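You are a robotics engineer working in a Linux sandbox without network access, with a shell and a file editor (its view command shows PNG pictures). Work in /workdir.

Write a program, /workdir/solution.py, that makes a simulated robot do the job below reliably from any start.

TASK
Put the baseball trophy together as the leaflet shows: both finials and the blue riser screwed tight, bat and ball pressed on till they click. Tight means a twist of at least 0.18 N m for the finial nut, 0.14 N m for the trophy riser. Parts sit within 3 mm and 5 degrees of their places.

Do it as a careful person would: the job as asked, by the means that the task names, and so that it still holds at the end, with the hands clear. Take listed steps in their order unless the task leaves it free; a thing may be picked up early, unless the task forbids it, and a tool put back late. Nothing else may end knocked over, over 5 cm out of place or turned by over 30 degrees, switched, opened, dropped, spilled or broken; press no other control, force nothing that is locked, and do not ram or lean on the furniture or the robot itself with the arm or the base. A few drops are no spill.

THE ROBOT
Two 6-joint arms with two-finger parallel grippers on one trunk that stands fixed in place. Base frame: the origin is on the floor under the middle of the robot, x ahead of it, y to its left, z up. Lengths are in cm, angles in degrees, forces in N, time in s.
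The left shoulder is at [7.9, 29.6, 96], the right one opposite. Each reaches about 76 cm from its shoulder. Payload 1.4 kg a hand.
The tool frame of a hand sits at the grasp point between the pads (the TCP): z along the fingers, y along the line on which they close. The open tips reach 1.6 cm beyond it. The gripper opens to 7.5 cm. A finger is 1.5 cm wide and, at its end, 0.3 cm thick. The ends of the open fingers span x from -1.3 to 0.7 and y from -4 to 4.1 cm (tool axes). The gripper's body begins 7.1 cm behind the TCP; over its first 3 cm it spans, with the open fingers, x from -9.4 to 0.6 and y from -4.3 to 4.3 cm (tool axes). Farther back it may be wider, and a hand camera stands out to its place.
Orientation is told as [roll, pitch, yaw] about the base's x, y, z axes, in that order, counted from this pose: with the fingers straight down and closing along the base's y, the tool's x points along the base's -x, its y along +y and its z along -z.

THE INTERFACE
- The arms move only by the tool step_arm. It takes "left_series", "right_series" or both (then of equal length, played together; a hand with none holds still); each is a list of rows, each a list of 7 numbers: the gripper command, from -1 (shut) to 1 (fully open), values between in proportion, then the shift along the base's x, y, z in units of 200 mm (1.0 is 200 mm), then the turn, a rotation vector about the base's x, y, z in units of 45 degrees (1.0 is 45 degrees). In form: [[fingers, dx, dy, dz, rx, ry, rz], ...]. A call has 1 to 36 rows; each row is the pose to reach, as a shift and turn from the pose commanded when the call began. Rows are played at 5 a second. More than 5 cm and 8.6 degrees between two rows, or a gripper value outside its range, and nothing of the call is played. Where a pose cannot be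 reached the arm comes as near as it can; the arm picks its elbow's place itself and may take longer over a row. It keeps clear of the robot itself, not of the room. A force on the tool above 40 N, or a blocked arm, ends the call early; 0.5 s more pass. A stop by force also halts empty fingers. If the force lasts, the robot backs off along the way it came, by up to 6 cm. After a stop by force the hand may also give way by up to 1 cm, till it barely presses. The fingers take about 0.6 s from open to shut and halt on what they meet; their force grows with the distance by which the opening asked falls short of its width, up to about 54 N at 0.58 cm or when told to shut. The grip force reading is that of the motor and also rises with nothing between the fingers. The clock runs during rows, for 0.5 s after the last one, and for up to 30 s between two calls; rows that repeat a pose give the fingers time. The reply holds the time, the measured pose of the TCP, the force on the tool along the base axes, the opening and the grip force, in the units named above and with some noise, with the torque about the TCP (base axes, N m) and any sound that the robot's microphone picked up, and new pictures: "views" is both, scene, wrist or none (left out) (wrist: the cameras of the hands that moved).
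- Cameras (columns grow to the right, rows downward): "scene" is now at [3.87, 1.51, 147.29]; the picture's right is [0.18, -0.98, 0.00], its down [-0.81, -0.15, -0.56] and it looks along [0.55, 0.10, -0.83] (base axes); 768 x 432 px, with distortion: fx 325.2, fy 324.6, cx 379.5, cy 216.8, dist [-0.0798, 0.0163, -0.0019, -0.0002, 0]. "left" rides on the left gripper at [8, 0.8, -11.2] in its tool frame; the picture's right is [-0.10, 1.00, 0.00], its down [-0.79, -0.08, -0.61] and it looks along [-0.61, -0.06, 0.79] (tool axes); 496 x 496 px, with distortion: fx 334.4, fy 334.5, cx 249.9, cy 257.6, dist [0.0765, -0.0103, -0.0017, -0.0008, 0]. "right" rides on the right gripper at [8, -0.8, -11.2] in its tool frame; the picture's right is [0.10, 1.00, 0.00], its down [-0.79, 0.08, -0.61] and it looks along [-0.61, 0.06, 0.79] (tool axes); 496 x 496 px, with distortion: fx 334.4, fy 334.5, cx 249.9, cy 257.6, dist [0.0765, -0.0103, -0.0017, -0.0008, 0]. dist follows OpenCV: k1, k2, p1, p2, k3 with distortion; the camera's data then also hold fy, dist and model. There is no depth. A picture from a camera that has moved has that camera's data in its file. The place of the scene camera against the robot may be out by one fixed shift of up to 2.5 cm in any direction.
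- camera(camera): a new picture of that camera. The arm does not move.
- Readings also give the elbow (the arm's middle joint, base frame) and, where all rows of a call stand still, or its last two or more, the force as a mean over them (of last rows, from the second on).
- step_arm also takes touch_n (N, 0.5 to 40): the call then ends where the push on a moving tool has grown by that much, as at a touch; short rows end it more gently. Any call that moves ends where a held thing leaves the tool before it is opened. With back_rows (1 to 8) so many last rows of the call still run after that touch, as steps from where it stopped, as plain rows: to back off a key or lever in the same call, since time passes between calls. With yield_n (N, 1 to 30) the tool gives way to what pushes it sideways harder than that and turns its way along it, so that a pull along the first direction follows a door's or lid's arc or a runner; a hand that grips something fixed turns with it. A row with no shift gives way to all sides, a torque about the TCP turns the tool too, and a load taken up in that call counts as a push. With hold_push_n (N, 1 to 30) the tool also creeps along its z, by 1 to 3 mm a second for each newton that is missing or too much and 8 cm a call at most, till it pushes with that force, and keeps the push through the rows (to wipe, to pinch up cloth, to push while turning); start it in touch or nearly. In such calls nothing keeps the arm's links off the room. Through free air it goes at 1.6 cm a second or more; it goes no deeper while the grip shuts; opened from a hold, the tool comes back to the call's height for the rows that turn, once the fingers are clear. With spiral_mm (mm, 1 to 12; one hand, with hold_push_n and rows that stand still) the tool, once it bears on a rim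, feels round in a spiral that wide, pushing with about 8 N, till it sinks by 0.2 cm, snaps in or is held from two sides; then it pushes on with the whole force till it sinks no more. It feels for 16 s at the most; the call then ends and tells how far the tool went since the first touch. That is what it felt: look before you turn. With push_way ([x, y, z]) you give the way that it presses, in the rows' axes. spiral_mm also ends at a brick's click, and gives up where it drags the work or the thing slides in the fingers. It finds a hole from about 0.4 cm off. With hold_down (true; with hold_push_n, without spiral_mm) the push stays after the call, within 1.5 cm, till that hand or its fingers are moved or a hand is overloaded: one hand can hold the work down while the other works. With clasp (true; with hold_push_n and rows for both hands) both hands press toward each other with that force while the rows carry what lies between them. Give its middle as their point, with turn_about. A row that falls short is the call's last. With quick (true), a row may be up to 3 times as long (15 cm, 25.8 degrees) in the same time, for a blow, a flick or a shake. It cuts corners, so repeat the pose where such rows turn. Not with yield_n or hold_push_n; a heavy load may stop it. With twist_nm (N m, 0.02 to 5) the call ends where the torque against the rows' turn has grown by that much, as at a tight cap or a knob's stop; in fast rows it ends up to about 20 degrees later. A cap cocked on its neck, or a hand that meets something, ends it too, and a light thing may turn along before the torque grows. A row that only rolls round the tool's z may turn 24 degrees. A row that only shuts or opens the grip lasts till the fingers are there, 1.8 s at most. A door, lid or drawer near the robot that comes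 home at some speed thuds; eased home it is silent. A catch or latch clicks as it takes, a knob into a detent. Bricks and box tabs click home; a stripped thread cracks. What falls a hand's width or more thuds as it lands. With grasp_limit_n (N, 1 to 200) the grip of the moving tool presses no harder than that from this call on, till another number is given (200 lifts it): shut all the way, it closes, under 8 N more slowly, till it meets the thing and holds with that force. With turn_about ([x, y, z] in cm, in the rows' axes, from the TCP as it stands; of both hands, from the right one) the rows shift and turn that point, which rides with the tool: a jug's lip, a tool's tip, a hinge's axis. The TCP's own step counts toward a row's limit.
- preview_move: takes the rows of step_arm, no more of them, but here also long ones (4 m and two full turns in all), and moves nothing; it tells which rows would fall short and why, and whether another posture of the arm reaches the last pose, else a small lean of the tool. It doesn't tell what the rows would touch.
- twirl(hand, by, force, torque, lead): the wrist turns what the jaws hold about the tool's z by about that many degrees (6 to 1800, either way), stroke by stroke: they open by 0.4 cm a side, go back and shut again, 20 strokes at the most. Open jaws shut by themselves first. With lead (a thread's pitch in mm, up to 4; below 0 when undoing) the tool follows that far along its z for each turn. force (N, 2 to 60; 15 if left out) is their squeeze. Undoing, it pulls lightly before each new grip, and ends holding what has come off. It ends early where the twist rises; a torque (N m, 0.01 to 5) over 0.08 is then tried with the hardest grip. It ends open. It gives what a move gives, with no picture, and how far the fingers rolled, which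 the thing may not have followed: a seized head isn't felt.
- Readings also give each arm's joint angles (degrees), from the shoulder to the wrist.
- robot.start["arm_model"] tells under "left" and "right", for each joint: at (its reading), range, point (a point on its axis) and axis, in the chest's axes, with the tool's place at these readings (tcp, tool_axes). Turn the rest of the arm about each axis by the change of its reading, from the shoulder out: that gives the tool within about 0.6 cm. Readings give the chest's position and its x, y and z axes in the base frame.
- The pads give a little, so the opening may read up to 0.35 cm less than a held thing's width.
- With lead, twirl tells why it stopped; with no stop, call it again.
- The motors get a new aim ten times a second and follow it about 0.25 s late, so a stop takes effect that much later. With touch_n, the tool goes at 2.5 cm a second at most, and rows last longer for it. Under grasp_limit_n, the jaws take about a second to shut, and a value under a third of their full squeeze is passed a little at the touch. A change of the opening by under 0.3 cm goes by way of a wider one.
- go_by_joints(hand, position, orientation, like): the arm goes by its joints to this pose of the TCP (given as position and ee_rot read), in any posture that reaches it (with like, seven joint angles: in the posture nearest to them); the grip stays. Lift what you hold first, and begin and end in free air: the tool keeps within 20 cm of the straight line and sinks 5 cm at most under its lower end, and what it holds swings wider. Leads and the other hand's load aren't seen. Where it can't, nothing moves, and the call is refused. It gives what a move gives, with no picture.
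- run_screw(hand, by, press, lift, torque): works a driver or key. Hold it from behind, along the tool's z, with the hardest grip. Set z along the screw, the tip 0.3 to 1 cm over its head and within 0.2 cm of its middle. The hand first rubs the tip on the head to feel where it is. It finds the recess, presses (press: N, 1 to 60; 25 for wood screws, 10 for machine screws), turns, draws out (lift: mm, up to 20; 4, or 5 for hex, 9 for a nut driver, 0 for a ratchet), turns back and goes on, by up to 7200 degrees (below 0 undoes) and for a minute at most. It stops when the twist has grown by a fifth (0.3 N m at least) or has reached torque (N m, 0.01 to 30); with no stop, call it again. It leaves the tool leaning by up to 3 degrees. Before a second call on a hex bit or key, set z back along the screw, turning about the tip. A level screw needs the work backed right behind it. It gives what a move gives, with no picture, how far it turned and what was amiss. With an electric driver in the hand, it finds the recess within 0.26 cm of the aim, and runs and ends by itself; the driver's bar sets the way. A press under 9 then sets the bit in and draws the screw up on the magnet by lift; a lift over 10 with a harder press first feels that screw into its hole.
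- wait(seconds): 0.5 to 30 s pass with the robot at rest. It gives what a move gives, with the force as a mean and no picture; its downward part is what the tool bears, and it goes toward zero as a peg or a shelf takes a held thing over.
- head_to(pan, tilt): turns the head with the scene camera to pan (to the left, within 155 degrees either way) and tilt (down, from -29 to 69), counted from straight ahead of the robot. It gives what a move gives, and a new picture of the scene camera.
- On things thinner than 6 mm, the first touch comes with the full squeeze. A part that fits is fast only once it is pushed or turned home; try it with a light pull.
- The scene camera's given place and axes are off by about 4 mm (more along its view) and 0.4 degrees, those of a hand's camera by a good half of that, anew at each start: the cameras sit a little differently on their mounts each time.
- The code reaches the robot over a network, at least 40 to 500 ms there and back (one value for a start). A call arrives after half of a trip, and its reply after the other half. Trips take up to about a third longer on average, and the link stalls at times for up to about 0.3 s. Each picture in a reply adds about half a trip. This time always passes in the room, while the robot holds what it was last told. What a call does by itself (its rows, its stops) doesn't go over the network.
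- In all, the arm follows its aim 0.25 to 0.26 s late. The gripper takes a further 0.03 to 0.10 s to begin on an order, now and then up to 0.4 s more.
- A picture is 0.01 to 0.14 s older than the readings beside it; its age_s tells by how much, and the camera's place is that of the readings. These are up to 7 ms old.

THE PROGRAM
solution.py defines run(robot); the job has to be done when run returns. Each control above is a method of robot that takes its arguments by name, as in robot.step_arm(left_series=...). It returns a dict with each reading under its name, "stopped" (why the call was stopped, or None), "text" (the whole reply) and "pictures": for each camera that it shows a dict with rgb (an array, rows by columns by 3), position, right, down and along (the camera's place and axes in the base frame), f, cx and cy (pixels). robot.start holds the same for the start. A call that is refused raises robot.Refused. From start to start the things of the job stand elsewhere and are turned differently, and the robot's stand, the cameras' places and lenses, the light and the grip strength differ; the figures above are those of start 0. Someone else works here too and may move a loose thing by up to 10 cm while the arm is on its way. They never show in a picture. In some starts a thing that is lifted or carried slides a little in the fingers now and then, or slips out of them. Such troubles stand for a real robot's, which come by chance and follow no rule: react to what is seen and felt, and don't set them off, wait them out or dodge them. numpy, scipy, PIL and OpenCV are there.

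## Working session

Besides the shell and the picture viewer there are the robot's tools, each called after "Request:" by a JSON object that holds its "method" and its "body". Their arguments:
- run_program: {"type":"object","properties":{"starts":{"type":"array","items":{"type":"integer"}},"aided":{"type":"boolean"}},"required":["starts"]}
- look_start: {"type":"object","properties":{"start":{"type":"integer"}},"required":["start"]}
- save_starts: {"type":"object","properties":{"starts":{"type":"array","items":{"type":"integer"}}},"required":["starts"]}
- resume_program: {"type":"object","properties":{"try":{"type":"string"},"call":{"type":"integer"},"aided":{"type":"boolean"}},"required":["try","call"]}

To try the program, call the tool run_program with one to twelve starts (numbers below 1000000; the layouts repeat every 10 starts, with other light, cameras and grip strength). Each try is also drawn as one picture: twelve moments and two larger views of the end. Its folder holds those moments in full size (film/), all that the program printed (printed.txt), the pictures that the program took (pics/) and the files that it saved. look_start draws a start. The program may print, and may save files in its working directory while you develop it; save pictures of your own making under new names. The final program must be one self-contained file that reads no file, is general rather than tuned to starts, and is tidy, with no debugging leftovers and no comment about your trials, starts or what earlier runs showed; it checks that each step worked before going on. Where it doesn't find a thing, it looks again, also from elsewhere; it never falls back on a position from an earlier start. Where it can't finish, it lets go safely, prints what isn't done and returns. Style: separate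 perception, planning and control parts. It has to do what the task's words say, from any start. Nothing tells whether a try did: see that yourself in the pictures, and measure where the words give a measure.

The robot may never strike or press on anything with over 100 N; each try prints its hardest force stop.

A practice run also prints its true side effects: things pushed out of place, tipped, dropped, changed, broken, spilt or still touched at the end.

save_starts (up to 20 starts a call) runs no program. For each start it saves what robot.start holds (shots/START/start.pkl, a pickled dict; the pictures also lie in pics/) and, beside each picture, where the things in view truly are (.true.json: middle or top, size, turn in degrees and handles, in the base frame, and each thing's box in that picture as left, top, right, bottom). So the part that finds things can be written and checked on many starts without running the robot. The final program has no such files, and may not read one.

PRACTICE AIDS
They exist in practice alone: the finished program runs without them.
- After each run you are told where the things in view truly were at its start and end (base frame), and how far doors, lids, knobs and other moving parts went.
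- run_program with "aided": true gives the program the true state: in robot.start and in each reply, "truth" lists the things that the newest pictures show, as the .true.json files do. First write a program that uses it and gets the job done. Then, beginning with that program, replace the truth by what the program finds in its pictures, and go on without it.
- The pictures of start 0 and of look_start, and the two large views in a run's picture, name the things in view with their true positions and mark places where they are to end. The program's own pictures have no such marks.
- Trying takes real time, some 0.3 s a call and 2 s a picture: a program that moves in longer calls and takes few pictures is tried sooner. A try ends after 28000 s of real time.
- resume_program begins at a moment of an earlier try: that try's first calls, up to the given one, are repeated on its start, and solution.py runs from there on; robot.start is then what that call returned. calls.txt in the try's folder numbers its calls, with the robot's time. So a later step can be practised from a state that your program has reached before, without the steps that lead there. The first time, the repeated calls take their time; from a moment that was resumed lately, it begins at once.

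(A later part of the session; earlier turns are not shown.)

```bash
cd /workdir; sed -n 270,520p src/c_survey.py
```

```text
    def table(self):
        return self.calibration.table()

    def trophy(self, where=None):
        """The base with what is mounted on it, at its believed place or at another."""
        self.base.pose = self.calibration.base() if where is None else where
        for body, seat in self.mounted:
            body.pose = self.base.pose @ seat
        return [self.base, *[body for body, _ in self.mounted]]

    def note_gap(self, seat, gap):
        """Notes how high the part that was mounted last stands over its seat."""
        body, where = self.mounted[-1]
        self.mounted[-1] = (body, pose(seat + UP * gap, where[:3, :3]))

    def room(self, points, without=(), most=4.0):
        """How far each point is from anything that stands on the table."""
        flat = points.reshape(-1, 3)
        room = np.full(len(flat), most)
        if self.ground is None:
            return room.reshape(points.shape[:-1])
        for apart, height in ((self.ground.low, Ground.LOW), (self.ground.tall, Ground.TALL)):
            room = np.minimum(room, np.hypot(on_grid(apart, flat), np.maximum(flat[:, 2] - self.table() - height, 0)))
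        for body in [*self.trophy(), *self.loose]:
            if body not in without:
                corners = body.corners()
                near = ((flat > corners.min(0) - most) & (flat < corners.max(0) + most)).all(1)
                if near.any():
                    room[near] = np.minimum(room[near], body.clearance(flat[near]))
        return room.reshape(points.shape[:-1])

    # ---- the head's camera, or any other that overlooks the table

    def _best_on_table(self, view, guesses, bodies_at, screens=()):
        """Fits bodies that stand together on the table from several guesses at their pose, till one holds."""
        best = (0.0, None)
        for guess in guesses:
            for turned in (0, 12, -12):
                bodies = bodies_at(guess @ pose(rotation=turn(UP * turned)))
                for reaches in ((6, 4, 2.5), (4, 2.5, 2)):
                    unknown = Unknown(bodies, [1.5, 1.5, 0.01, 0.01, 0.01, 8])
                    support = mean_support(fit([view], bodies, [unknown], reaches, screens))
                if support > best[0]:
                    best = (support, bodies[0].pose.copy())
                if support > 0.8:
                    break
            if best[0] > 0.72:
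                break
        return best[1] if best[0] > 0.55 else None

    def _trophy_guesses(self, survey):
        if self.base is not None:
            believed = self.calibration.base()
            yield believed
            for shift in outline_shifts(survey.view, self.trophy(), self.trophy(), 50):
                middle = believed[:3, 3] + UP * 5
                yield shifted(believed, survey.view.on_plane([survey.view.project(middle) + shift], middle[2])[0] - middle)
        self.base = self.base or Body("base", pose())
        for _, guess in survey.blocks("base"):
            yield guess.pose

    def _find_trophy(self, survey):
        view, first = survey.view, self.ground is None
        found = self._best_on_table(view, self._trophy_guesses(survey), self.trophy)
        if found is None:
            if first:
                self.base = None
                raise Trouble("the trophy's base is not in sight")
            return
        believed = self.calibration.base()
        turned_by = wrapped(heading(found[:, 0]) - heading(believed[:, 0]), 180)
        if first or np.linalg.norm((found - believed)[:2, 3]) > 1.2 or abs(turned_by) > 5:
            self.calibration.loosen_base(3, 10, flat_pose(found[:3, 3], heading(believed[:, 0]) + turned_by))
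            camera = Unknown([view], [2, 2, 2, 1, 1, 1])
            fit([view], self.trophy(), [camera], (3, 2, 2))
            self.calibration.learn(view, camera)
            self.calibration.replace(view)

    def _find_slab(self, survey):
        slab, trophy = Body("slab", pose()), self.trophy()

        def guesses():
            yield from (flat_pose([*body.position[:2], survey.table], heading(body.pose[:, 0]))
                        for body in self.loose if body.kind == "slab")
            yield from (guess.pose for _, guess in survey.blocks("slab", trophy))

        def slab_at(where):
            slab.pose = where
            return [slab]

        found = self._best_on_table(survey.view, guesses(), slab_at, trophy)
        return [] if found is None or self._is_phantom(*slab_at(found)) else [slab]

    def _is_phantom(self, body):
        """Whether a hand has twice looked for such a part there in vain."""
        return sum(other.kind == body.kind and other.upright() == body.upright()
                   and np.linalg.norm(body.position - other.position) < 2 for other in self.phantoms) > 1

    def _find_small_parts(self, survey, known, wanted):
        ground = Ground(survey, known)
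        parts = []
        for lying in (False, True):
            missing = [kind for kind in LYING if sum(part.kind == kind for part in parts) < wanted.count(kind)]
            if missing:
                for quality, part in survey.small_parts(known + parts, missing if lying else ()):
                    needed = sum(other.kind == part.kind for other in parts) < wanted.count(part.kind)
                    printed = on_grid(ground.within_tall, part.middle()) > 3.2
                    if needed and quality > 0.42 and not printed and not self._is_phantom(part):
                        parts.append(part)
        return parts

    def take_in(self, view, wanted):
        """Finds the trophy and the wanted kinds of loose parts. Parts that the view can't show stay where they were."""
        survey = Survey(view, self.table())
        if view.mount is None:
            self._find_trophy(survey)
            survey.table = self.table()
        trophy = self.trophy()
        parts = self._find_slab(survey) if "slab" in wanted else []
        parts += self._find_small_parts(survey, trophy + parts, wanted)
        hidden = survey.covered(trophy + parts, 2) | (view.hand > 0)
        for part in self.loose:
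            alike = [other for other in parts if other.kind == part.kind]
            pixels = view.project(part.corners())
            out_of_sight = np.mean(~view.shows(pixels) | (sample(hidden.astype(np.uint8), pixels[None])[0] > 0)) > 0.15
            if (len(alike) < wanted.count(part.kind) and (out_of_sight or view.mount is not None)
                    and all(np.linalg.norm(other.position - part.position) > 3 for other in alike)):
                parts.append(part)
        self.loose = parts
        if view.mount is None:
            self.ground, self.eye = Ground(survey, trophy + parts), view.pose[:3, 3]

    # ---- a hand's camera, close up

    def measure_grip(self, view, part, grip):
        """The pose of a held part in the tool's frame, as the hand's camera sees it."""
        tool, best = view.tool(), (0.0, grip)
        across, along = tool[:3, 1], (tool @ grip)[:3, 2]
        axes = np.array([np.cross(across, along), across, along]).T
        for slid, tipped in ((0, 0), (0.7, 0), (0, 12), (0, -12), (-0.7, 0), (1.4, 0), (0, 25), (0, -25)):
            about = tool[:3, 3] + tool[:3, 2]
            part.pose = pose(about - along * slid, turn(across * tipped)) @ pose(-about) @ tool @ grip
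            unknown = Unknown([part], [0.35, 0.15, 0.35, 2, 5, 4 if part.kind == "slab" else 0.01], axes, about)
            support = fit([view], [part], [unknown])[view, part][0]
            if support > best[0]:
                best = (support, inverse(tool) @ part.pose)
            if support > 0.55:
                break
        if best[0] < 0.35:
            raise Trouble(f"the {part.kind} is not in the hand as it should be")
        return best[1]

    def _with_play(self, on_slab):
        """The slab and the columns have play on the rods. What the work is done on is the measure for the rest."""
        base, *mounted = self.trophy()
        columns = [Unknown([body], [0.08, 0.08, 0.02, 0.01, 0.01, 0.01]) for body in mounted if body.kind == "column"]
        kinds = ("base", "bat", "finial") if on_slab else ("slab",)
        others = [body for body in (base, *mounted) if body.kind in kinds]
        return columns + ([Unknown(others, [0.08, 0.08, 0.02, 0.01, 0.01, 0.6])] if others else [])

    def sight(self, view, part=None, grip=None, calibrated=True):
        """Fits a hand's camera to the trophy and learns from it. Returns the tool's pose in the base's own frame."""
        trophy, believed = self.trophy(), view.pose.copy()
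        carried = [] if part is None else [part]
        middle = self.base.position + UP * 5
        on_slab = any(body.kind in ("riser", "ball") for body in trophy + carried)

        def put(camera_pose):
            view.pose = camera_pose
            if part is not None:
                part.pose = view.tool() @ grip

        def guesses():
            """Where the camera may be, how far from that, and how many pixels off."""
            near, wide = ([0.6, 0.6, 0.35, 0.5, 0.5, 1.5], (7, 4, 2.5, 2)), ([2, 2, 2, 5, 5, 5], (12, 7, 4, 2.5, 2))
            if calibrated:
                yield believed, *near
                put(believed)
            pixel = view.project(middle)
            shifts = outline_shifts(view, trophy, trophy + carried, 40 if calibrated else 80, 4)
            moved = [shifted(believed, middle - view.on_plane([pixel + shift], middle[2])[0]) for shift in shifts]
            leant = [pose(believed[:3, 3], turn_between(*view.rays([pixel + shift, pixel])) @ believed[:3, :3])
                     for shift in (0, *shifts)]
            swung = [flat_pose(middle, yaw) @ pose(-middle) @ believed for yaw in (4, -4)]
            if calibrated:
                yield from ((guess, [0.8, 0.8, 0.35, 0.6, 0.6, 4], wide[1]) for guess in swung + moved)
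            yield from ((guess, *wide) for guess in leant)

        best = (0.0, None, None)
        for guess, spread, reaches in guesses():
            put(guess)
            camera = Unknown([view, *carried], spread, origin=view.tool()[:3, 3])
            support = mean_support(fit([view], trophy, [camera, *self._with_play(on_slab)], reaches, carried + self.loose))
            support -= 0.03 * calibrated * np.linalg.norm(difference(view.pose, believed)[3:5])
            if support > best[0] + 0.02:
                best = (support, view.pose.copy(), camera)
            if support > 0.75:
                break
        self.trophy()
        if best[0] < 0.45:
            put(believed)
            raise Trouble("the trophy is not where it was")
        put(best[1])
        seen = inverse(self.base.pose) @ view.tool()
        self.calibration.loosen_arm(view.source[0])
        self.calibration.loosen_base(0.03, 0.1)
        self.calibration.learn(view, best[2])
        return seen

    def locate(self, view, part, reach=45):
        """Moves a loose part to where a hand's camera sees it."""
        others = [body for body in [*self.trophy(), *self.loose] if body is not part]
        believed, middle = part.pose.copy(), part.middle()
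        turns = part.kind == "slab" or not part.upright()
        if part.kind == "slab":
            shifts, enough = [0, *table_shifts(view, part, others, reach + 15, 5)], 0.88
        else:
            pixels = view.project(middle) + outline_shifts(view, [part], [part, *others], reach, 4)
            shifts, enough = [*view.on_plane(pixels, middle[2]) - middle, 0], 0.68
        best = (0.0, believed)
        for shift in shifts:
            part.pose = shifted(believed, shift)
            unknown = Unknown([part], [1, 1, 0.35, 0.01, 0.01, 8 if turns else 0.01], origin=part.middle())
            support, count = fit([view], [part], [unknown], screens=others)[view, part]
            support *= min(1, count / 25)
            if support > best[0] + 0.01:
                best = (support, part.pose.copy())
            if support > enough:
                break
        if best[0] < 0.42:
            part.pose = believed
            self.phantoms.append(part)
            self.loose = [other for other in self.loose if other is not part]
            raise Trouble(f"the {part.kind} is not where it was seen")
        part.pose = best[1]

    def gap_under(self, view, part, seat):
        """How high a mounted part stands over a seat, by a view that sight has placed. None if it isn't there."""
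        trophy = self.trophy(self.base.pose)
        believed = part.pose.copy()
        others, best = [body for body in trophy if body is not part], (0.0, None)
        for gap in (0.0, 0.6):
            part.pose = pose(apply(self.base.pose, seat) + UP * gap, believed[:3, :3])
            unknown = Unknown([part], [0.12, 0.12, 0.6, 1, 1, 0.01])
            support = fit([view], [part], [unknown], (7, 4, 2.5, 2), others)[view, part][0]
            best = max(best, (support, float(part.position[2] - self.base.position[2] - seat[2])), key=lambda entry: entry[0])
        part.pose = believed
        return best[1] if best[0] > 0.35 else None
```

```bash
cd /workdir; cat src/d_planning.py
```

```text
# ======================================================================================
# Planning: where to build, how to take hold of a part, where to set it down, which way to go
# ======================================================================================

# tips: how high over the part's foot the fingertips go; width and force: of the grip; spread: the opening before it.
Grip = namedtuple("Grip", "tips width force spread")
GRIPS = {"bat": Grip(4.6, 1.25, 50, 4.4), "column": Grip(4.8, 3.1, 40, 6.2), "finial": Grip(0.3, 2.45, 40, 5.4),
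         "riser": Grip(0.3, 3.4, 40, 6.3), "ball": Grip(2.2, 4.65, 54, 7.5),
         "slab": Grip(SLAB_HEIGHT, 0.45, 54, 3.4), "base": Grip(BASE_HEIGHT, 0.45, 54, 2.6)}
SLAB_END_GRIP = Grip(0.15, 5.1, 40, 7.5)
LYING_GRIP_AT = {"bat": 5.6, "column": 5.2, "finial": 0.9, "riser": 0.9, "ball": BALL_MIDDLE}
PAD = np.array([-0.15, 0.0, 1.0])

# seat: the part's foot in the base's frame; pin: how far its peg or rod stands out; twist: what makes it tight, in N m.
Step = namedtuple("Step", "kind seat pin twist")
PRESSED, THREAD_LENGTH, PITCH = ("bat", "ball"), 0.6, 0.1
SLAB_FOOT = BASE_HEIGHT + COLUMN_HEIGHT
SLAB_TOP = SLAB_FOOT + SLAB_HEIGHT
LEAFLET = [Step("bat", (0, 0, BASE_HEIGHT), PEG_HEIGHT, None),
           *[Step("column", (x, 0, BASE_HEIGHT), ROD_TOP - BASE_HEIGHT, None) for x in (ROD_X, -ROD_X)],
           Step("slab", (0, 0, SLAB_FOOT), ROD_TOP - SLAB_FOOT, None),
           *[Step("finial", (x, 0, SLAB_TOP), ROD_TOP - SLAB_TOP, 0.18) for x in (ROD_X, -ROD_X)],
           Step("riser", (0, 0, SLAB_TOP), STUD_HEIGHT, 0.14),
           Step("ball", (0, 0, SLAB_TOP + RISER_HEIGHT), PEG_HEIGHT, None)]

# relative: the tool's pose in the part's frame; rise: how far over it the hand waits and looks.
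Hold = namedtuple("Hold", "side part relative grip rise lean ease")
Slide = namedtuple("Slide", "hold shift blockers swept")


def pinch_pose(point, lowest, yaw, lean):
    """The tool with its pads round an upright line through point, and its lowest corner at a given height."""
    rotation = hand_rotation(yaw, lean)
    position = point - rotation @ PAD
    position[2] = lowest - (FINGER[:4] @ rotation.T)[:, 2].min()
    return pose(position, rotation)


def hover_pose(tool, rise):
    """Over a grasp, and drawn back the more the hand leans."""
    return shifted(tool, rise * (UP - 0.6 * tool[:3, 2] * [1, 1, 0]))


def footprint(body, spacing=1.5):
    """Points that cover the table under a block."""
    half = body.solids[0].half
    axes = [np.linspace(-h, h, 2 + int(2 * h / spacing)) for h in half[:2]]
    return apply(body.pose, np.array(list(itertools.product(*axes, [0.5]))))


def joint_path(corners, pace):
    """Joint angles from corner to corner, in steps that at pace 1 each fit a row."""
    path = [corners[0]]
    for a, b in zip(corners, corners[1:]):
        path += list(np.linspace(a, b, 3 + int(max(abs(b - a) / [5, 5, 6, 7, 7, 8]) / pace))[1:])
    return path


def likeliest_aim(misses):
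    """Where a pin most likely is, from where it is seen, if a part has failed to go on it at these places."""
    steps = np.arange(-10, 11) * 0.04
    grid = np.stack(np.meshgrid(steps, steps, indexing="ij"), -1)
    belief = np.exp(-0.5 * (grid ** 2).sum(-1) / 0.13 ** 2)
    for miss in misses:
        belief *= 1 - 0.8 * np.exp(-(np.linalg.norm(grid - miss, axis=-1) / 0.13) ** 4)
    return np.r_[grid.reshape(-1, 2)[ndimage.gaussian_filter(belief, 2).argmax()], 0]


class Planner:
    SCREW_RADIUS = (24.0, 37.5, 41.0)
    DIRECT_RADIUS, DIRECT_LEAN = 55.0, 33
    LEANS = (0, 8, 16, 24, 32, 39, 45, 49)

    def __init__(self, world):
        self.world = world
        self.failed = []

    @contextlib.contextmanager
    def trying(self, tool):
        """A pose of a hand at which something goes wrong is thought less of from then on."""
        self.failed.append(tool)
        yield
        self.failed.pop()

    def margin(self, side, tool, bend=0.0):
        return KINEMATICS[side].margin(tool, self.world.calibration.offsets(side), bend)

    def ease(self, side, tools, opening, without=(), carried=None):
        """How well a hand can take all of these poses; None if it can't."""
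        margin = self.margin(side, tools[0], 10)
        if margin >= 3:
            margin = min(margin, *[self.margin(side, tool, 10) for tool in tools[-1:] + tools[1:-1]])
        if margin < 3 or apply(tools[0], WRIST_SKIN)[:, 2].min() < self.world.table() + 0.45:
            return None
        points = hand_points(opening) if carried is None else np.vstack([hand_points(opening), carried])
        room = self.world.room(np.array([apply(tool, points) for tool in tools]), without, 2.0).min()
        if room < 0.4:
            return None
        failures = sum(np.linalg.norm(difference(tools[0], tool) / [3, 3, 3, 20, 20, 20]) < 1 for tool in self.failed)
        return 2.5 * np.sqrt(room) + 0.15 * min(margin, 12) - 0.012 * abs(KINEMATICS[side].joints(tools[0])[5]) - failures

    # ---- taking hold

    def _pinches(self, side, part):
        """Poses of the tool that would hold the part, with their lean and how far they are from the usual way."""
        if not part.upright():
            point = apply(part.pose, UP * LYING_GRIP_AT[part.kind])
            lowest = max(self.world.table() + 0.2, point[2] - 1.2)
            for yaw, lean in itertools.product(heading(part.axis) + np.array([0, 180]), (-38, -32, 0, 16, 32, 45, 49)):
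                yield pinch_pose(point, lowest, yaw, lean), lean, 0.0
            return
        if part.kind in ("slab", "base"):
            turns = (0, 10, -10, 20, -20) if part.kind == "base" else (0, 15, -15, 30, -30, 45, -45, 60, -60, 90)
            yaws = [(heading(part.pose[:, 1]) + half + off, 0.015 * abs(off)) for half in (0, 180) for off in turns]
        else:
            yaws = [(KINEMATICS[side].bearing(part.position) + off, 0.0) for off in range(-90, 91, 15)]
        for (yaw, oddness), lean in itertools.product(yaws, self.LEANS):
            yield pinch_pose(part.position, part.position[2] + GRIPS[part.kind].tips, yaw, lean), lean, oddness

    def _end_pinches(self, slab):
        for end, off, lean in itertools.product((1, -1), (0, 7, -7, 14, -14), (*self.LEANS, 47, 51)):
            point = apply(slab.pose, [end * (slab.solids[0].half[0] - 0.9), 0, 0])
            yaw = heading(-end * slab.pose[:, 0]) + off
            yield pinch_pose(point, slab.position[2] + SLAB_END_GRIP.tips, yaw, lean), lean, 0.03 * abs(off)

    def holds(self, side, part, by_end=False, without=()):
        """The ways in which a hand can take hold of a part, the easiest first."""
        grip = SLAB_END_GRIP if by_end else GRIPS[part.kind]
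        top = part.corners()[:, 2].max()
        holds = []
        for spread in (grip.spread, min(grip.spread, grip.width + 1.9)):
            for tool, lean, oddness in self._end_pinches(part) if by_end else self._pinches(side, part):
                rise = 4.5 if part.kind == "base" else max(3.0, top + 2.6 - tool[2, 3])
                ignored = [*without] if part.kind == "base" else [*without, part]
                tools = [shifted(tool, UP * 1.3 * (part.kind == "base")), hover_pose(tool, rise)]
                ease = self.ease(side, tools, spread, ignored)
                if ease is not None:
                    holds.append(Hold(side, part, inverse(part.pose) @ tool, grip._replace(spread=spread), rise, lean,
                                      ease - oddness - 0.035 * abs(lean - 16)))
            if holds:
                break
        return sorted(holds, key=lambda hold: -hold.ease)

    # ---- setting down

    def best_pose(self, hold, grip, poses, heights, poor_view=np.zeros(3)):
        """Of the poses for a held part, the one that its hand reaches best at all these heights over it."""
        opening, best = min(hold.grip.width + 1.8, 7.5), (None, None)
        for where in poses:
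            tools = [shifted(where, UP * height) @ inverse(grip) for height in heights]
            ease = self.ease(hold.side, tools, opening, [hold.part])
            if ease is not None:
                ease -= (tools[0][:3, 0] @ poor_view) ** 2
                if best[0] is None or ease > best[0]:
                    best = (ease, where)
        return best

    def seat_pose(self, hold, grip, step):
        """How the held part is best turned on its seat: (ease, pose in the base's frame), or Nones."""
        base = self.world.trophy()[0].pose
        yaws = (0, 180) if step.kind == "slab" else range(0, 360, 15)
        low = 1.0 if step.kind in ("slab", "finial", "riser") else 0.0
        poses = [base @ flat_pose(step.seat, yaw) for yaw in yaws]
        ease, where = self.best_pose(hold, grip, poses, (low, step.pin + 3), poor_view=base[:3, 0])
        return ease, None if where is None else inverse(base) @ where

    def direct_hold(self, side, parts, step):
        """The best hold on one of the parts with which the hand can mount it at once, or None."""
        best = (-np.inf, None)
        for part in parts:
            tried = set()
            for hold in self.holds(side, part) if part.upright() else ():
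                key = hold.lean if part.kind != "slab" else tuple(hold.relative[:2, 1].round(1)) + (hold.lean,)
                if hold.lean <= self.DIRECT_LEAN and key not in tried and len(tried) < 12:
                    tried.add(key)
                    ease, _ = self.seat_pose(hold, inverse(hold.relative), step)
                    if ease is not None and hold.ease + ease > best[0]:
                        best = (hold.ease + ease, hold)
        return best[1]

    def spots(self, part, worker, keep_off=None):
        """Free places on the table for a part, those that suit the working arm first."""
        ground, table = self.world.ground, self.world.table()
        size = 7.0 if part.kind == "slab" else 1.0 if part.upright() else 3.0
        cells = GRID[::4, ::4].reshape(-1, 3) + UP * table
        radius = KINEMATICS[worker].distance(cells)
        cells = cells[(on_grid(ground.rim, cells) > size + 3.5) & (radius > 30) & (radius < 62) & (cells[:, 0] > 28)
                      & (abs(cells[:, 1]) < 48)]
        room = self.world.room(cells + UP * 0.5, [part], size + 7.0) - size
        if keep_off is not None:
            room = np.minimum(room, cKDTree(keep_off[:, :2]).query(cells[:, :2])[0] - size)
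        hidden = np.any([body.hides(self.world.eye, cells + UP * 0.5) for body in self.world.trophy()], axis=0)
        radius = KINEMATICS[worker].distance(cells)
        cost = (0.35 * np.maximum(radius - 46, 0) + 1.5 * np.maximum(radius - 53, 0) + 0.3 * np.maximum(36 - radius, 0)
                + 0.06 * np.linalg.norm(cells - part.position, axis=1) + 0.9 * (7 - room) + 3 * hidden
                + 0.3 * np.maximum(9 - on_grid(ground.rim, cells), 0))
        order = np.argsort(cost)
        return [(cost[k], cells[k]) for k in order if room[k] > 3.5]

    def landing(self, hold, grip, spots, upright=True):
        """Where the hand can set its part down, standing or else lying with its foot away: (cost, pose), or Nones."""
        kinematics, tried = KINEMATICS[hold.side], 0
        lean = angle_between(grip[:3, 2], -UP) if upright else hold.lean
        for cost, spot in spots:
            if kinematics.distance(spot) > 47 + 0.42 * lean:
                continue
            if upright:
                poses = [flat_pose(spot, yaw) for yaw in range(0, 360, 20)]
            else:
                poses = [lying_pose(hold.part.kind, spot, kinematics.bearing(spot) + 180 + off) for off in (0, 25, -25, 50, -50)]
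            ease, where = self.best_pose(hold, grip, poses, (0, 3))
            if ease is not None:
                return cost - ease, where
            tried += 1
            if tried == 10:
                break
        return None, None

    def hemmed_in(self):
        """The loose parts that would be hard to take once the trophy has grown beside them."""
        world, built = self.world, self.world.mounted
        near = [part for part in world.loose if world.base.clearance(part.corners()).min() < 7]
        stuck = []
        for part in near:
            before = LEAFLET[:max(k for k, step in enumerate(LEAFLET) if step.kind == part.kind)]
            world.mounted = [(Body(step.kind, pose()), pose(step.seat)) for step in before]
            if not any(hold.ease > 2.8 for side in SIDES for hold in self.holds(side, part, without=world.loose)):
                stuck.append(part)
        world.mounted = built
        return stuck

    def relay(self, part, worker, keep_off=None):
        """A hold and the places for setting the part down elsewhere, if possible upright: (hold, spots), or None."""
        spots = self.spots(part, worker, keep_off)
        if part.upright():
            spots = [(cost, spot) for cost, spot in spots if np.linalg.norm(spot - part.position) > 4]
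        holds = [hold for side in SIDES for hold in self.holds(side, part)]
        for upright in (True,) if part.upright() else (True, False):
            best, tried = (np.inf, None), set()
            for hold in holds:
                key = (hold.side, hold.lean, part.upright() or hold.relative[2, 0] > 0)
                if key not in tried:
                    tried.add(key)
                    cost, _ = self.landing(hold, inverse(hold.relative), spots, upright)
                    if cost is not None and cost - hold.ease + (hold.side != worker) < best[0]:
                        best = (cost - hold.ease + (hold.side != worker), hold)
            if best[1] is not None:
                return best[1], spots
        return None

    # ---- sliding the base and the slab

    def can_screw(self, side, slack):
        rods = apply(self.world.calibration.base(), [[ROD_X, 0, 0], [-ROD_X, 0, 0]])
        radius = KINEMATICS[side].distance(rods)
        return radius.min() > self.SCREW_RADIUS[0] - 3 and radius.max() < self.SCREW_RADIUS[2] + slack

    def _in_the_way(self, body, shift):
        """The points that a sliding block sweeps and the loose parts near them; None if the table has no room."""
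        ground, under = self.world.ground, footprint(body)
        steps = np.linspace(0, 1, 2 + int(np.linalg.norm(shift) / 1.5))
        swept = (under + steps[:, None, None] * shift).reshape(-1, 3)
        inner = body.position + 0.8 * (under - body.position) + steps[:, None, None] * shift
        if (on_grid(ground.rim, inner).min() < 0.5 or on_grid(ground.rim, under + shift).min() < 0.5
                or on_grid(ground.low, under + shift).min() < 3 or on_grid(ground.low, swept).min() < 0.5):
            return None
        parts = [part for part in self.world.loose if part is not body]
        return swept, [part for part in parts if part.clearance(swept).min() < 1.6 or part.clearance(under + shift).min() < 3.2]

    def station(self):
        """The working arm and the place for the base, at which that arm can screw with its hand upright."""
        base, loose, best = self.world.trophy()[0], self.world.loose, (np.inf, None, None)
        rods = apply(base.pose, [[ROD_X, 0, 0], [-ROD_X, 0, 0]])
        shifts = (GRID[::3, ::3].reshape(-1, 3) - base.position) * [1, 1, 0]
        for side, kinematics in KINEMATICS.items():
            far = [part for part in loose if kinematics.distance(part.position) > self.DIRECT_RADIUS]
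            if self.can_screw(side, -1):
                best = min(best, (len(far) - 0.5, side, base.position), key=lambda entry: entry[0])
            radius = kinematics.distance(rods + shifts[:, None])
            nearest, good, farthest = self.SCREW_RADIUS
            fitting = ((radius.min(1) > nearest) & (radius.max(1) > good - 2) & (radius.max(1) < farthest)
                       & (abs(base.position[1] + shifts[:, 1]) < 42))
            for shift, reach in zip(shifts[fitting], radius.max(1)[fitting]):
                way = self._in_the_way(base, shift)
                if way is not None:
                    edge = on_grid(self.world.ground.rim, footprint(base) + shift).min()
                    cost = (1.5 + 0.08 * np.linalg.norm(shift) + len({*far, *way[1]}) + 0.3 * len(way[1])
                            + 0.4 * max(3.5 - edge, 0) + 0.6 * max(reach - good, 0))
                    best = min(best, (cost, side, base.position + shift), key=lambda entry: entry[0])
        if best[1] is None:
            raise Trouble("there is no room for the base within reach")
        return best[1:]

    def slide(self, body, shifts, worker):
        """The best way to drag the base or the slab by one of the shifts, or by a good part of it. None if there is none."""
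        movable = [part for part in self.world.loose if part is not body]
        holds = [hold for side in SIDES for hold in self.holds(side, body, body.kind == "slab", movable)[:14]]
        best = (np.inf, None)
        for rank, whole in enumerate(shifts):
            way = self._in_the_way(body, whole)
            if way is None or body.kind == "slab" and self.world.trophy()[0].clearance(way[0]).min() < 2:
                continue
            for hold in holds:
                tool = body.pose @ hold.relative
                tools = [hover_pose(tool, hold.rise)]
                for share in np.linspace(0, 1, 7):
                    if self.ease(hold.side, [shifted(tool, whole * share), shifted(tool, whole * share + UP * 5)],
                                 hold.grip.spread, [body, *movable]) is None:
                        break
                    tools.append(shifted(tool, whole * share))
                share = (len(tools) - 2) / 6
                if share < 0.3:
                    continue
                hand = np.vstack([apply(tool, hand_points(hold.grip.spread)) for tool in tools])
                blockers = [part for part in movable if part in way[1] or part.clearance(hand).min() < 1.0]
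                cost = 3 * len(blockers) + 6 * (share < 1) + 3 * (1 - share) + (hold.side != worker) - hold.ease + 0.3 * rank
                if cost < best[0]:
                    low = hand[hand[:, 2] < self.world.table() + 9.5]
                    best = (cost, Slide(hold, whole * share, blockers, np.vstack([way[0], low])))
        return best[1]

    # ---- looking and travelling

    def viewpoint(self, side, target, turned, distances=(27, 32, 38)):
        """A pose from which the hand's camera sees a point clear of the fingers, or None."""
        yaw = KINEMATICS[side].bearing(target) + turned
        for distance, lean in itertools.product(distances, (12, 20, 28, 36, 44)):
            rotation = hand_rotation(yaw, lean)
            tool = pose(target - rotation @ (distance * unit([-0.45, 0, 1]) + CAMERA.mean(0)), rotation)
            if self.margin(side, tool) > 6 and self.world.room(apply(tool, hand_points(7.5))).min() > 3:
                return tool
        return None

    def _way_up(self, side, tool, height):
        """Poses that lead up to a height, drawn in where the arm's reach asks for it."""
        poses = [tool]
        inward = -direction(KINEMATICS[side].bearing(tool[:3, 3]))
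        for z in np.linspace(tool[2, 3], height, 2 + int((height - tool[2, 3]) / 2.2))[1:] if height > tool[2, 3] else ():
            tries = (shifted(poses[-1], UP * (z - poses[-1][2, 3]) + inward * back) for back in np.arange(0, 8, 0.5))
            higher = next((p for p in tries if self.margin(side, p) > 3), None)
            if higher is None:
                break
            poses.append(higher)
        return poses

    def over(self, side, tool, rise):
        return self._way_up(side, tool, tool[2, 3] + rise)[-1]

    def route(self, side, start, goal, points, without=()):
        """Joint angles, one set a row, that lead up, across and down, no higher than the things on the table ask."""
        kinematics, table, best = KINEMATICS[side], self.world.table(), (-np.inf, None)
        if kinematics.joints(start) is None or kinematics.joints(goal) is None:
            raise Trouble(f"the {side} hand cannot reach there")
        high = max(start[2, 3], goal[2, 3])
        for height in np.arange(high, max(high, table + 27) + 0.1, 2.5):
            up, down = (self._way_up(side, end, height) for end in (start, goal))
            a, b = kinematics.joints(up[-1]), kinematics.joints(down[-1])
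            near, far = sorted((a, b), key=lambda q: kinematics.distance(kinematics.forward(q)[:3, 3]))
            for corners in ((a, b), (a, np.r_[far[0], near[1:]], b)):
                across = joint_path(corners, 1.0)
                checked = [kinematics.forward(q) for q in joint_path(corners, 0.5)]
                checked += [p for way in (up, down) for p in way if np.linalg.norm((p - way[0])[:2, 3]) > 0.6]
                swept = np.array([apply(tool, points) for tool in checked])
                room = min(self.world.room(swept, without, 3.0).min(), swept[..., 2].min() - table + 1)
                if room > best[0] + 0.2:
                    best = (room, [*map(kinematics.joints, up[1:]), *across, *map(kinematics.joints, down[::-1])])
                if room > 2.5:
                    return best[1]
        if best[0] < 0.3:
            raise Trouble(f"the {side} hand has no free way")
        return best[1]
```

```bash
cd /workdir; cat src/e_control.py; cat src/g_job.py
```

```text
# ======================================================================================
# Control: soft joints with friction, moved to true poses
# ======================================================================================

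FULL_OPENING = 7.5
MOST_ROWS = 36


class Link:
    """The robot, with its newest readings, and whether the last that a press fit was heard to do was to click home."""

    def __init__(self, robot):
        self.robot, self.reply, self.clicked = robot, robot.start, False

    def call(self, control, **arguments):
        try:
            self.reply = {**self.reply, **getattr(self.robot, control)(**arguments)}
        except self.robot.Refused as refusal:
            raise Trouble(f"{control} was refused: {refusal}") from refusal
        heard = " ".join(line for line in self.reply["text"].splitlines() if "heard" in line)
        for sound in re.findall("snap|click|pop", heard):
            self.clicked = sound != "pop"
        return self.reply


class Arm:
    """Moves one hand. A joint only moves once its command leads it by its play, so that lead is sent along."""

    STIFFNESS = np.radians([80, 80, 80, 10, 10, 10]) * 100

    def __init__(self, link, side, calibration):
        self.link, self.side, self.calibration = link, side, calibration
        self.kinematics = KINEMATICS[side]
        self.lead = np.zeros(6)
        self.way = np.zeros(6)
        self.opening = FULL_OPENING

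    @staticmethod
    def play(q):
        """The shoulder's play grows with the load that it bears."""
        return np.array([0.36, 0.72 + 1.15 * abs(np.sin(np.radians(q[1]))), 0.9, 0.88, 0.72, 0.75])

    def reading(self, name):
        return self.link.reply[f"{self.side}_{name}"]

    def read_tool(self):
        rotation = Rotation.from_euler("xyz", self.reading("ee_rot"), degrees=True).as_matrix()
        return pose(self.reading("position"), rotation @ FINGERS_DOWN)

    def read_joints(self):
        q = self.kinematics.joints(self.read_tool())
        return np.delete(self.reading("joint angles"), 2) if q is None else q

    def joints(self):
        return self.read_joints() + self.calibration.offsets(self.side)

    def tool(self):
        return self.kinematics.forward(self.joints())

    def width(self):
        return self.reading("grip_width")

    def _play(self, commands, still, views, options):
        """Sends joint commands as rows, in as many calls as they need. Tells whether all were played."""
        poses = [self.kinematics.forward(commands[0])]
        for a, b in zip(commands, commands[1:]):
            step = difference(self.kinematics.forward(b), poses[-1])
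            size = max(np.linalg.norm(step[:3]) / 4.5, np.linalg.norm(step[3:]) / 8.2)
            count = 1 + int(size / (3 if options.get("quick") else 1))
            poses += [self.kinematics.forward(a + (b - a) * k / count) for k in range(1, count + 1)]
        poses += poses[-1:] * still
        grip = self.opening / FULL_OPENING * 2 - 1
        for first in range(0, len(poses) - 1, MOST_ROWS):
            steps = [difference(p, poses[first]) for p in poses[first + 1:first + 1 + MOST_ROWS]]
            rows = [[grip, *map(float, step[:3] / 20), *map(float, step[3:] / 45)] for step in steps]
            reply = self.link.call("step_arm", **{f"{self.side}_series": rows}, **options,
                                   views=views if first + 1 + MOST_ROWS >= len(poses) else "none")
            if reply["stopped"] or "out of reach" in reply["text"]:
                return False
        return True

    def follow(self, path, push=None, touching=False, still=1, views="none", **options):
        """Plays true joint angles, one set a row. push lists the force to exert at each. Tells if all were played."""
        began, offsets = self.read_joints(), self.calibration.offsets(self.side)
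        commands, before, way = [began + self.lead], began, self.way
        for k, q in enumerate(path):
            goal = q - offsets
            moves = abs(goal - before) > 0.03
            way, before = np.where(moves, np.sign(goal - before), way), np.where(moves, goal, before)
            commands.append(before + way * self.play(q))
            if push is not None:
                commands[-1] = commands[-1] + np.degrees(self.kinematics.jacobian(q)[:3].T @ push[k]) / self.STIFFNESS
        played = self._play(commands, still + (len(path) == 0), views, options)
        ended = self.read_joints()
        kept = touching | (abs(ended - began) < 0.15) & (np.ptp(commands, axis=0) < 2 * self.play(ended) + 0.5)
        self._note(way, np.where(kept & played, commands[-1] - ended, way * self.play(ended)))
        return played

    def _note(self, way, lead):
        """After a stop the command is where the joints are."""
        self.way, self.lead = (np.zeros(6), np.zeros(6)) if self.link.reply["stopped"] else (way, lead)

    def urge(self, change):
        """Moves the command on by so many degrees of each joint, whatever the hand is up against."""
        command = self.read_joints() + self.lead
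        self._play([command + change * share for share in (0, 0.5, 1)], 1, "none", {})
        self._note(self.way, command + change - self.read_joints())

    def relax(self, push=0.0):
        """Takes the strain out of the joints, but for a push downward, so that the hand stays put as it lets go."""
        self.way = np.zeros(6)
        self.follow([self.joints()], push=[-UP * push], touching=True, still=2)

    def line(self, goal, pace=1.0, start=None):
        """Joint angles along the straight line to a pose, pace cm apart."""
        start = self.tool() if start is None else start
        step = difference(goal, start)
        count = 1 + int(max(np.linalg.norm(step[:3]) / pace, np.linalg.norm(step[3:]) / (2.5 * pace)))
        path = [self.kinematics.joints(nudged(start, step * k / count)) for k in range(1, count + 1)]
        if any(q is None for q in path):
            raise Trouble(f"the {self.side} hand cannot reach there")
        return path

    def approach(self, goal, rise=1.5, **options):
        """Comes down to a pose from above with every joint in steady motion, which makes the end repeatable."""
        above = shifted(goal, UP * rise)
        lead_in = self.line(above, 1.5)
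        down = np.array([lead_in[-1], *self.line(goal, 0.5, above)])
        travel = down[-1] - down[0]
        way = np.where(abs(travel) > 0.3, np.sign(travel), [1, 1, 1, 1, 1, 1])
        down -= np.linspace(1, 0, len(down))[:, None] * way * np.maximum([0.8, 1.4, 1.4, 1.3, 1.1, 1.1] - abs(travel), 0)
        return self.follow([*lead_in[:-1], down[0], *down], still=2, **options)

    def settle(self, goal, within, rounds=3):
        """Approaches a pose till the hand is within that many cm of it, or nearly twice as many up or down."""
        for _ in range(rounds):
            self.approach(goal)
            if np.linalg.norm(difference(goal, self.tool())[:3] * [1, 1, 0.55]) < within:
                return

    def set_fingers(self, opening, **options):
        self.opening = float(np.clip(opening, 0, FULL_OPENING))
        self.follow([], touching=True, **options)

    def look(self):
        self.follow([], touching=True, still=0, views="wrist")
        picture = self.link.reply["pictures"][self.side]
        view = View(picture, self.read_tool(), self.width())
        self.calibration.place(view, self.side, self.read_joints())
        return view


# ======================================================================================
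# The job
# ======================================================================================

class Job:
    """Takes stock of the table before each action, and does the next thing that the leaflet needs."""

    TABLE_GUESS = 75.0
    MOST_ACTIONS, MOST_TROUBLES_IN_A_ROW, MOST_SECONDS = 70, 7, 3000

    def __init__(self, robot):
        self.link = Link(robot)
        self.calibration = Calibration(self.TABLE_GUESS)
        self.world = World(self.calibration)
        self.planner = Planner(self.world)
        self.hands = {side: Hand(Arm(self.link, side, self.calibration), self.world, self.planner) for side in SIDES}
        self.worker, self.station, self.base_slides = None, None, 0
        self.done = 0

    def wanted(self):
        return [step.kind for step in LEAFLET[len(self.world.mounted):]]

    def hand(self, side):
        """A hand that is ready for work, with the other out of its way."""
        for other in self.hands.values():
            if other.side != side:
                other.park()
        if not self.hands[side].calibrated:
            self.hands[side].calibrate()
        return self.hands[side]

    def look_from_head(self, pan=0, tilt=55):
        view = View(self.link.call("head_to", pan=pan, tilt=tilt)["pictures"]["scene"])
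        self.calibration.place(view, "scene")
        self.world.take_in(view, self.wanted())

    def take_stock(self):
        for hand in self.hands.values():
            hand.park()
        for pan in (0, 25, -25):
            try:
                return self.look_from_head(pan)
            except Trouble as trouble:
                print(trouble)
        raise Trouble("the table could not be made out")

    def loose(self, kind):
        """The loose parts of a kind; if the head sees none, it and the hands look again from elsewhere."""
        def found():
            return [part for part in self.world.loose if part.kind == kind]

        for pan, tilt in ((20, 62), (-20, 62), (0, 55)):
            if not found():
                self.look_from_head(pan, tilt)
        base = self.world.trophy()[0].position
        for side, shift in itertools.product((self.worker, *(set(SIDES) - {self.worker})), ([8, 0], [4, 14], [4, -14])):
            if not found():
                self.hand(side).look_round(base + [*shift, 0], self.wanted())
        if not found():
            self.world.phantoms.clear()
            raise Trouble(f"no {kind} can be found")
        return found()

    def relay(self, part, keep_off=None):
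        plan = self.planner.relay(part, self.worker, keep_off)
        if plan is not None:
            hand = self.hand(plan[0].side)
            hand.pick(plan[0])
            hand.put_down(plan[1])
        return plan is not None

    def slide(self, body, shifts):
        """Drags a block, or first clears a part out of its way."""
        plan = self.planner.slide(body, shifts, self.worker)
        if plan is None:
            return False
        if plan.blockers:
            return any(self.relay(part, plan.swept) for part in plan.blockers)
        hand = self.hand(plan.hold.side)
        hand.slide(plan)
        if body is self.world.base:
            self.base_slides += 1
            hand.calibrate((0,))
        return True

    def bring_base(self):
        if self.station is None:
            self.worker, self.station = self.planner.station()
        if not self.planner.can_screw(self.worker, min(-1 + 0.8 * self.base_slides, 1.5)):
            base = self.world.trophy()[0]
            if not self.slide(base, [(self.station - base.position) * [1, 1, 0]]):
                self.station = None
                raise Trouble("the base can't be brought within reach")
            return True
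        return False

    def bring_nearer(self, parts):
        """Moves one of the parts to where the working hand can take it, or else clears a neighbour away."""
        kinematics = KINEMATICS[self.worker]
        parts = sorted(parts, key=lambda part: kinematics.distance(part.position))
        if any(self.relay(part) for part in parts):
            return
        part = parts[0]
        if part.kind == "slab":
            inward = [KINEMATICS[side].bearing(part.position) + 180 for side in SIDES]
            shifts = [length * direction(yaw + off) for length in (14, 9) for off in (0, 25, -25) for yaw in inward]
            if self.slide(part, shifts):
                return
        neighbours = [other for other in self.world.loose if other is not part and part.clearance(other.corners()).min() < 7]
        if not any(self.relay(other, part.corners()) for other in neighbours):
            raise Trouble(f"the {part.kind} can't be taken hold of")

    def act(self):
        """Does one thing toward the next step of the leaflet."""
        step, world = LEAFLET[self.done], self.world
        if len(world.mounted) == self.done:
            self.take_stock()
            if not any(hand.calibrated for hand in self.hands.values()):
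                self.hand(min(SIDES, key=lambda side: KINEMATICS[side].distance(world.trophy()[0].position)))
                return
            if self.done == 0 and (self.bring_base() or any(map(self.relay, self.planner.hemmed_in()))):
                return
            parts = self.loose(step.kind)
            hold = self.planner.direct_hold(self.worker, parts, step)
            if hold is None:
                return self.bring_nearer(parts)
            hand = self.hand(self.worker)
            hand.pick(hold)
            hand.mount(step)
        self.fasten(step)
        self.done += 1

    def fasten(self, step):
        """Makes sure that the part is on its seat, and screws it tight or presses it home where that is still to do."""
        hand = self.hand(self.worker)
        gap = hand.gap_under(step)
        if gap is None:
            self.world.mounted.pop()
            raise Trouble(f"the {step.kind} is not on its seat")
        if step.twist:
            hand.screw(step)
            gap = hand.gap_under(step)
        for _ in range(3):
            if step.kind in PRESSED and not self.link.clicked:
                hand.press_again()
                gap = hand.gap_under(step)
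        if gap is None or gap > 0.35:
            raise Trouble(f"the {step.kind} is not down on its seat")
        if step.kind in PRESSED and not self.link.clicked:
            print(f"the {step.kind} is down, but was not heard to click")
        print(f"the {step.kind} is on, {max(gap, 0):.2f} cm from home by the camera")

    def make_safe(self):
        """Sets down whatever a hand holds and lifts the hands clear."""
        for hand in self.hands.values():
            try:
                hand.check_hold()
                if hand.hold is not None:
                    hand.put_down(self.planner.spots(hand.hold.part, self.worker))
                elif hand.arm.opening < 1:
                    hand.let_go(hand.arm.width() + 1.8, 4.5)
            except Trouble as trouble:
                print(trouble)

    def run(self):
        troubles = 0
        for _ in range(self.MOST_ACTIONS):
            if self.done == len(LEAFLET) or troubles == self.MOST_TROUBLES_IN_A_ROW or self.link.reply["clock"] > self.MOST_SECONDS:
                break
            try:
                self.act()
                troubles = 0
            except Trouble as trouble:
                print(trouble)
                troubles += 1
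                self.make_safe()
        for hand in self.hands.values():
            try:
                hand.park()
            except Trouble as trouble:
                print(trouble)
        left = [step.kind for step in LEAFLET[self.done:]]
        print(f"not done: {', '.join(left)}" if left else "the trophy is put together")


def run(robot):
    Job(robot).run()
```

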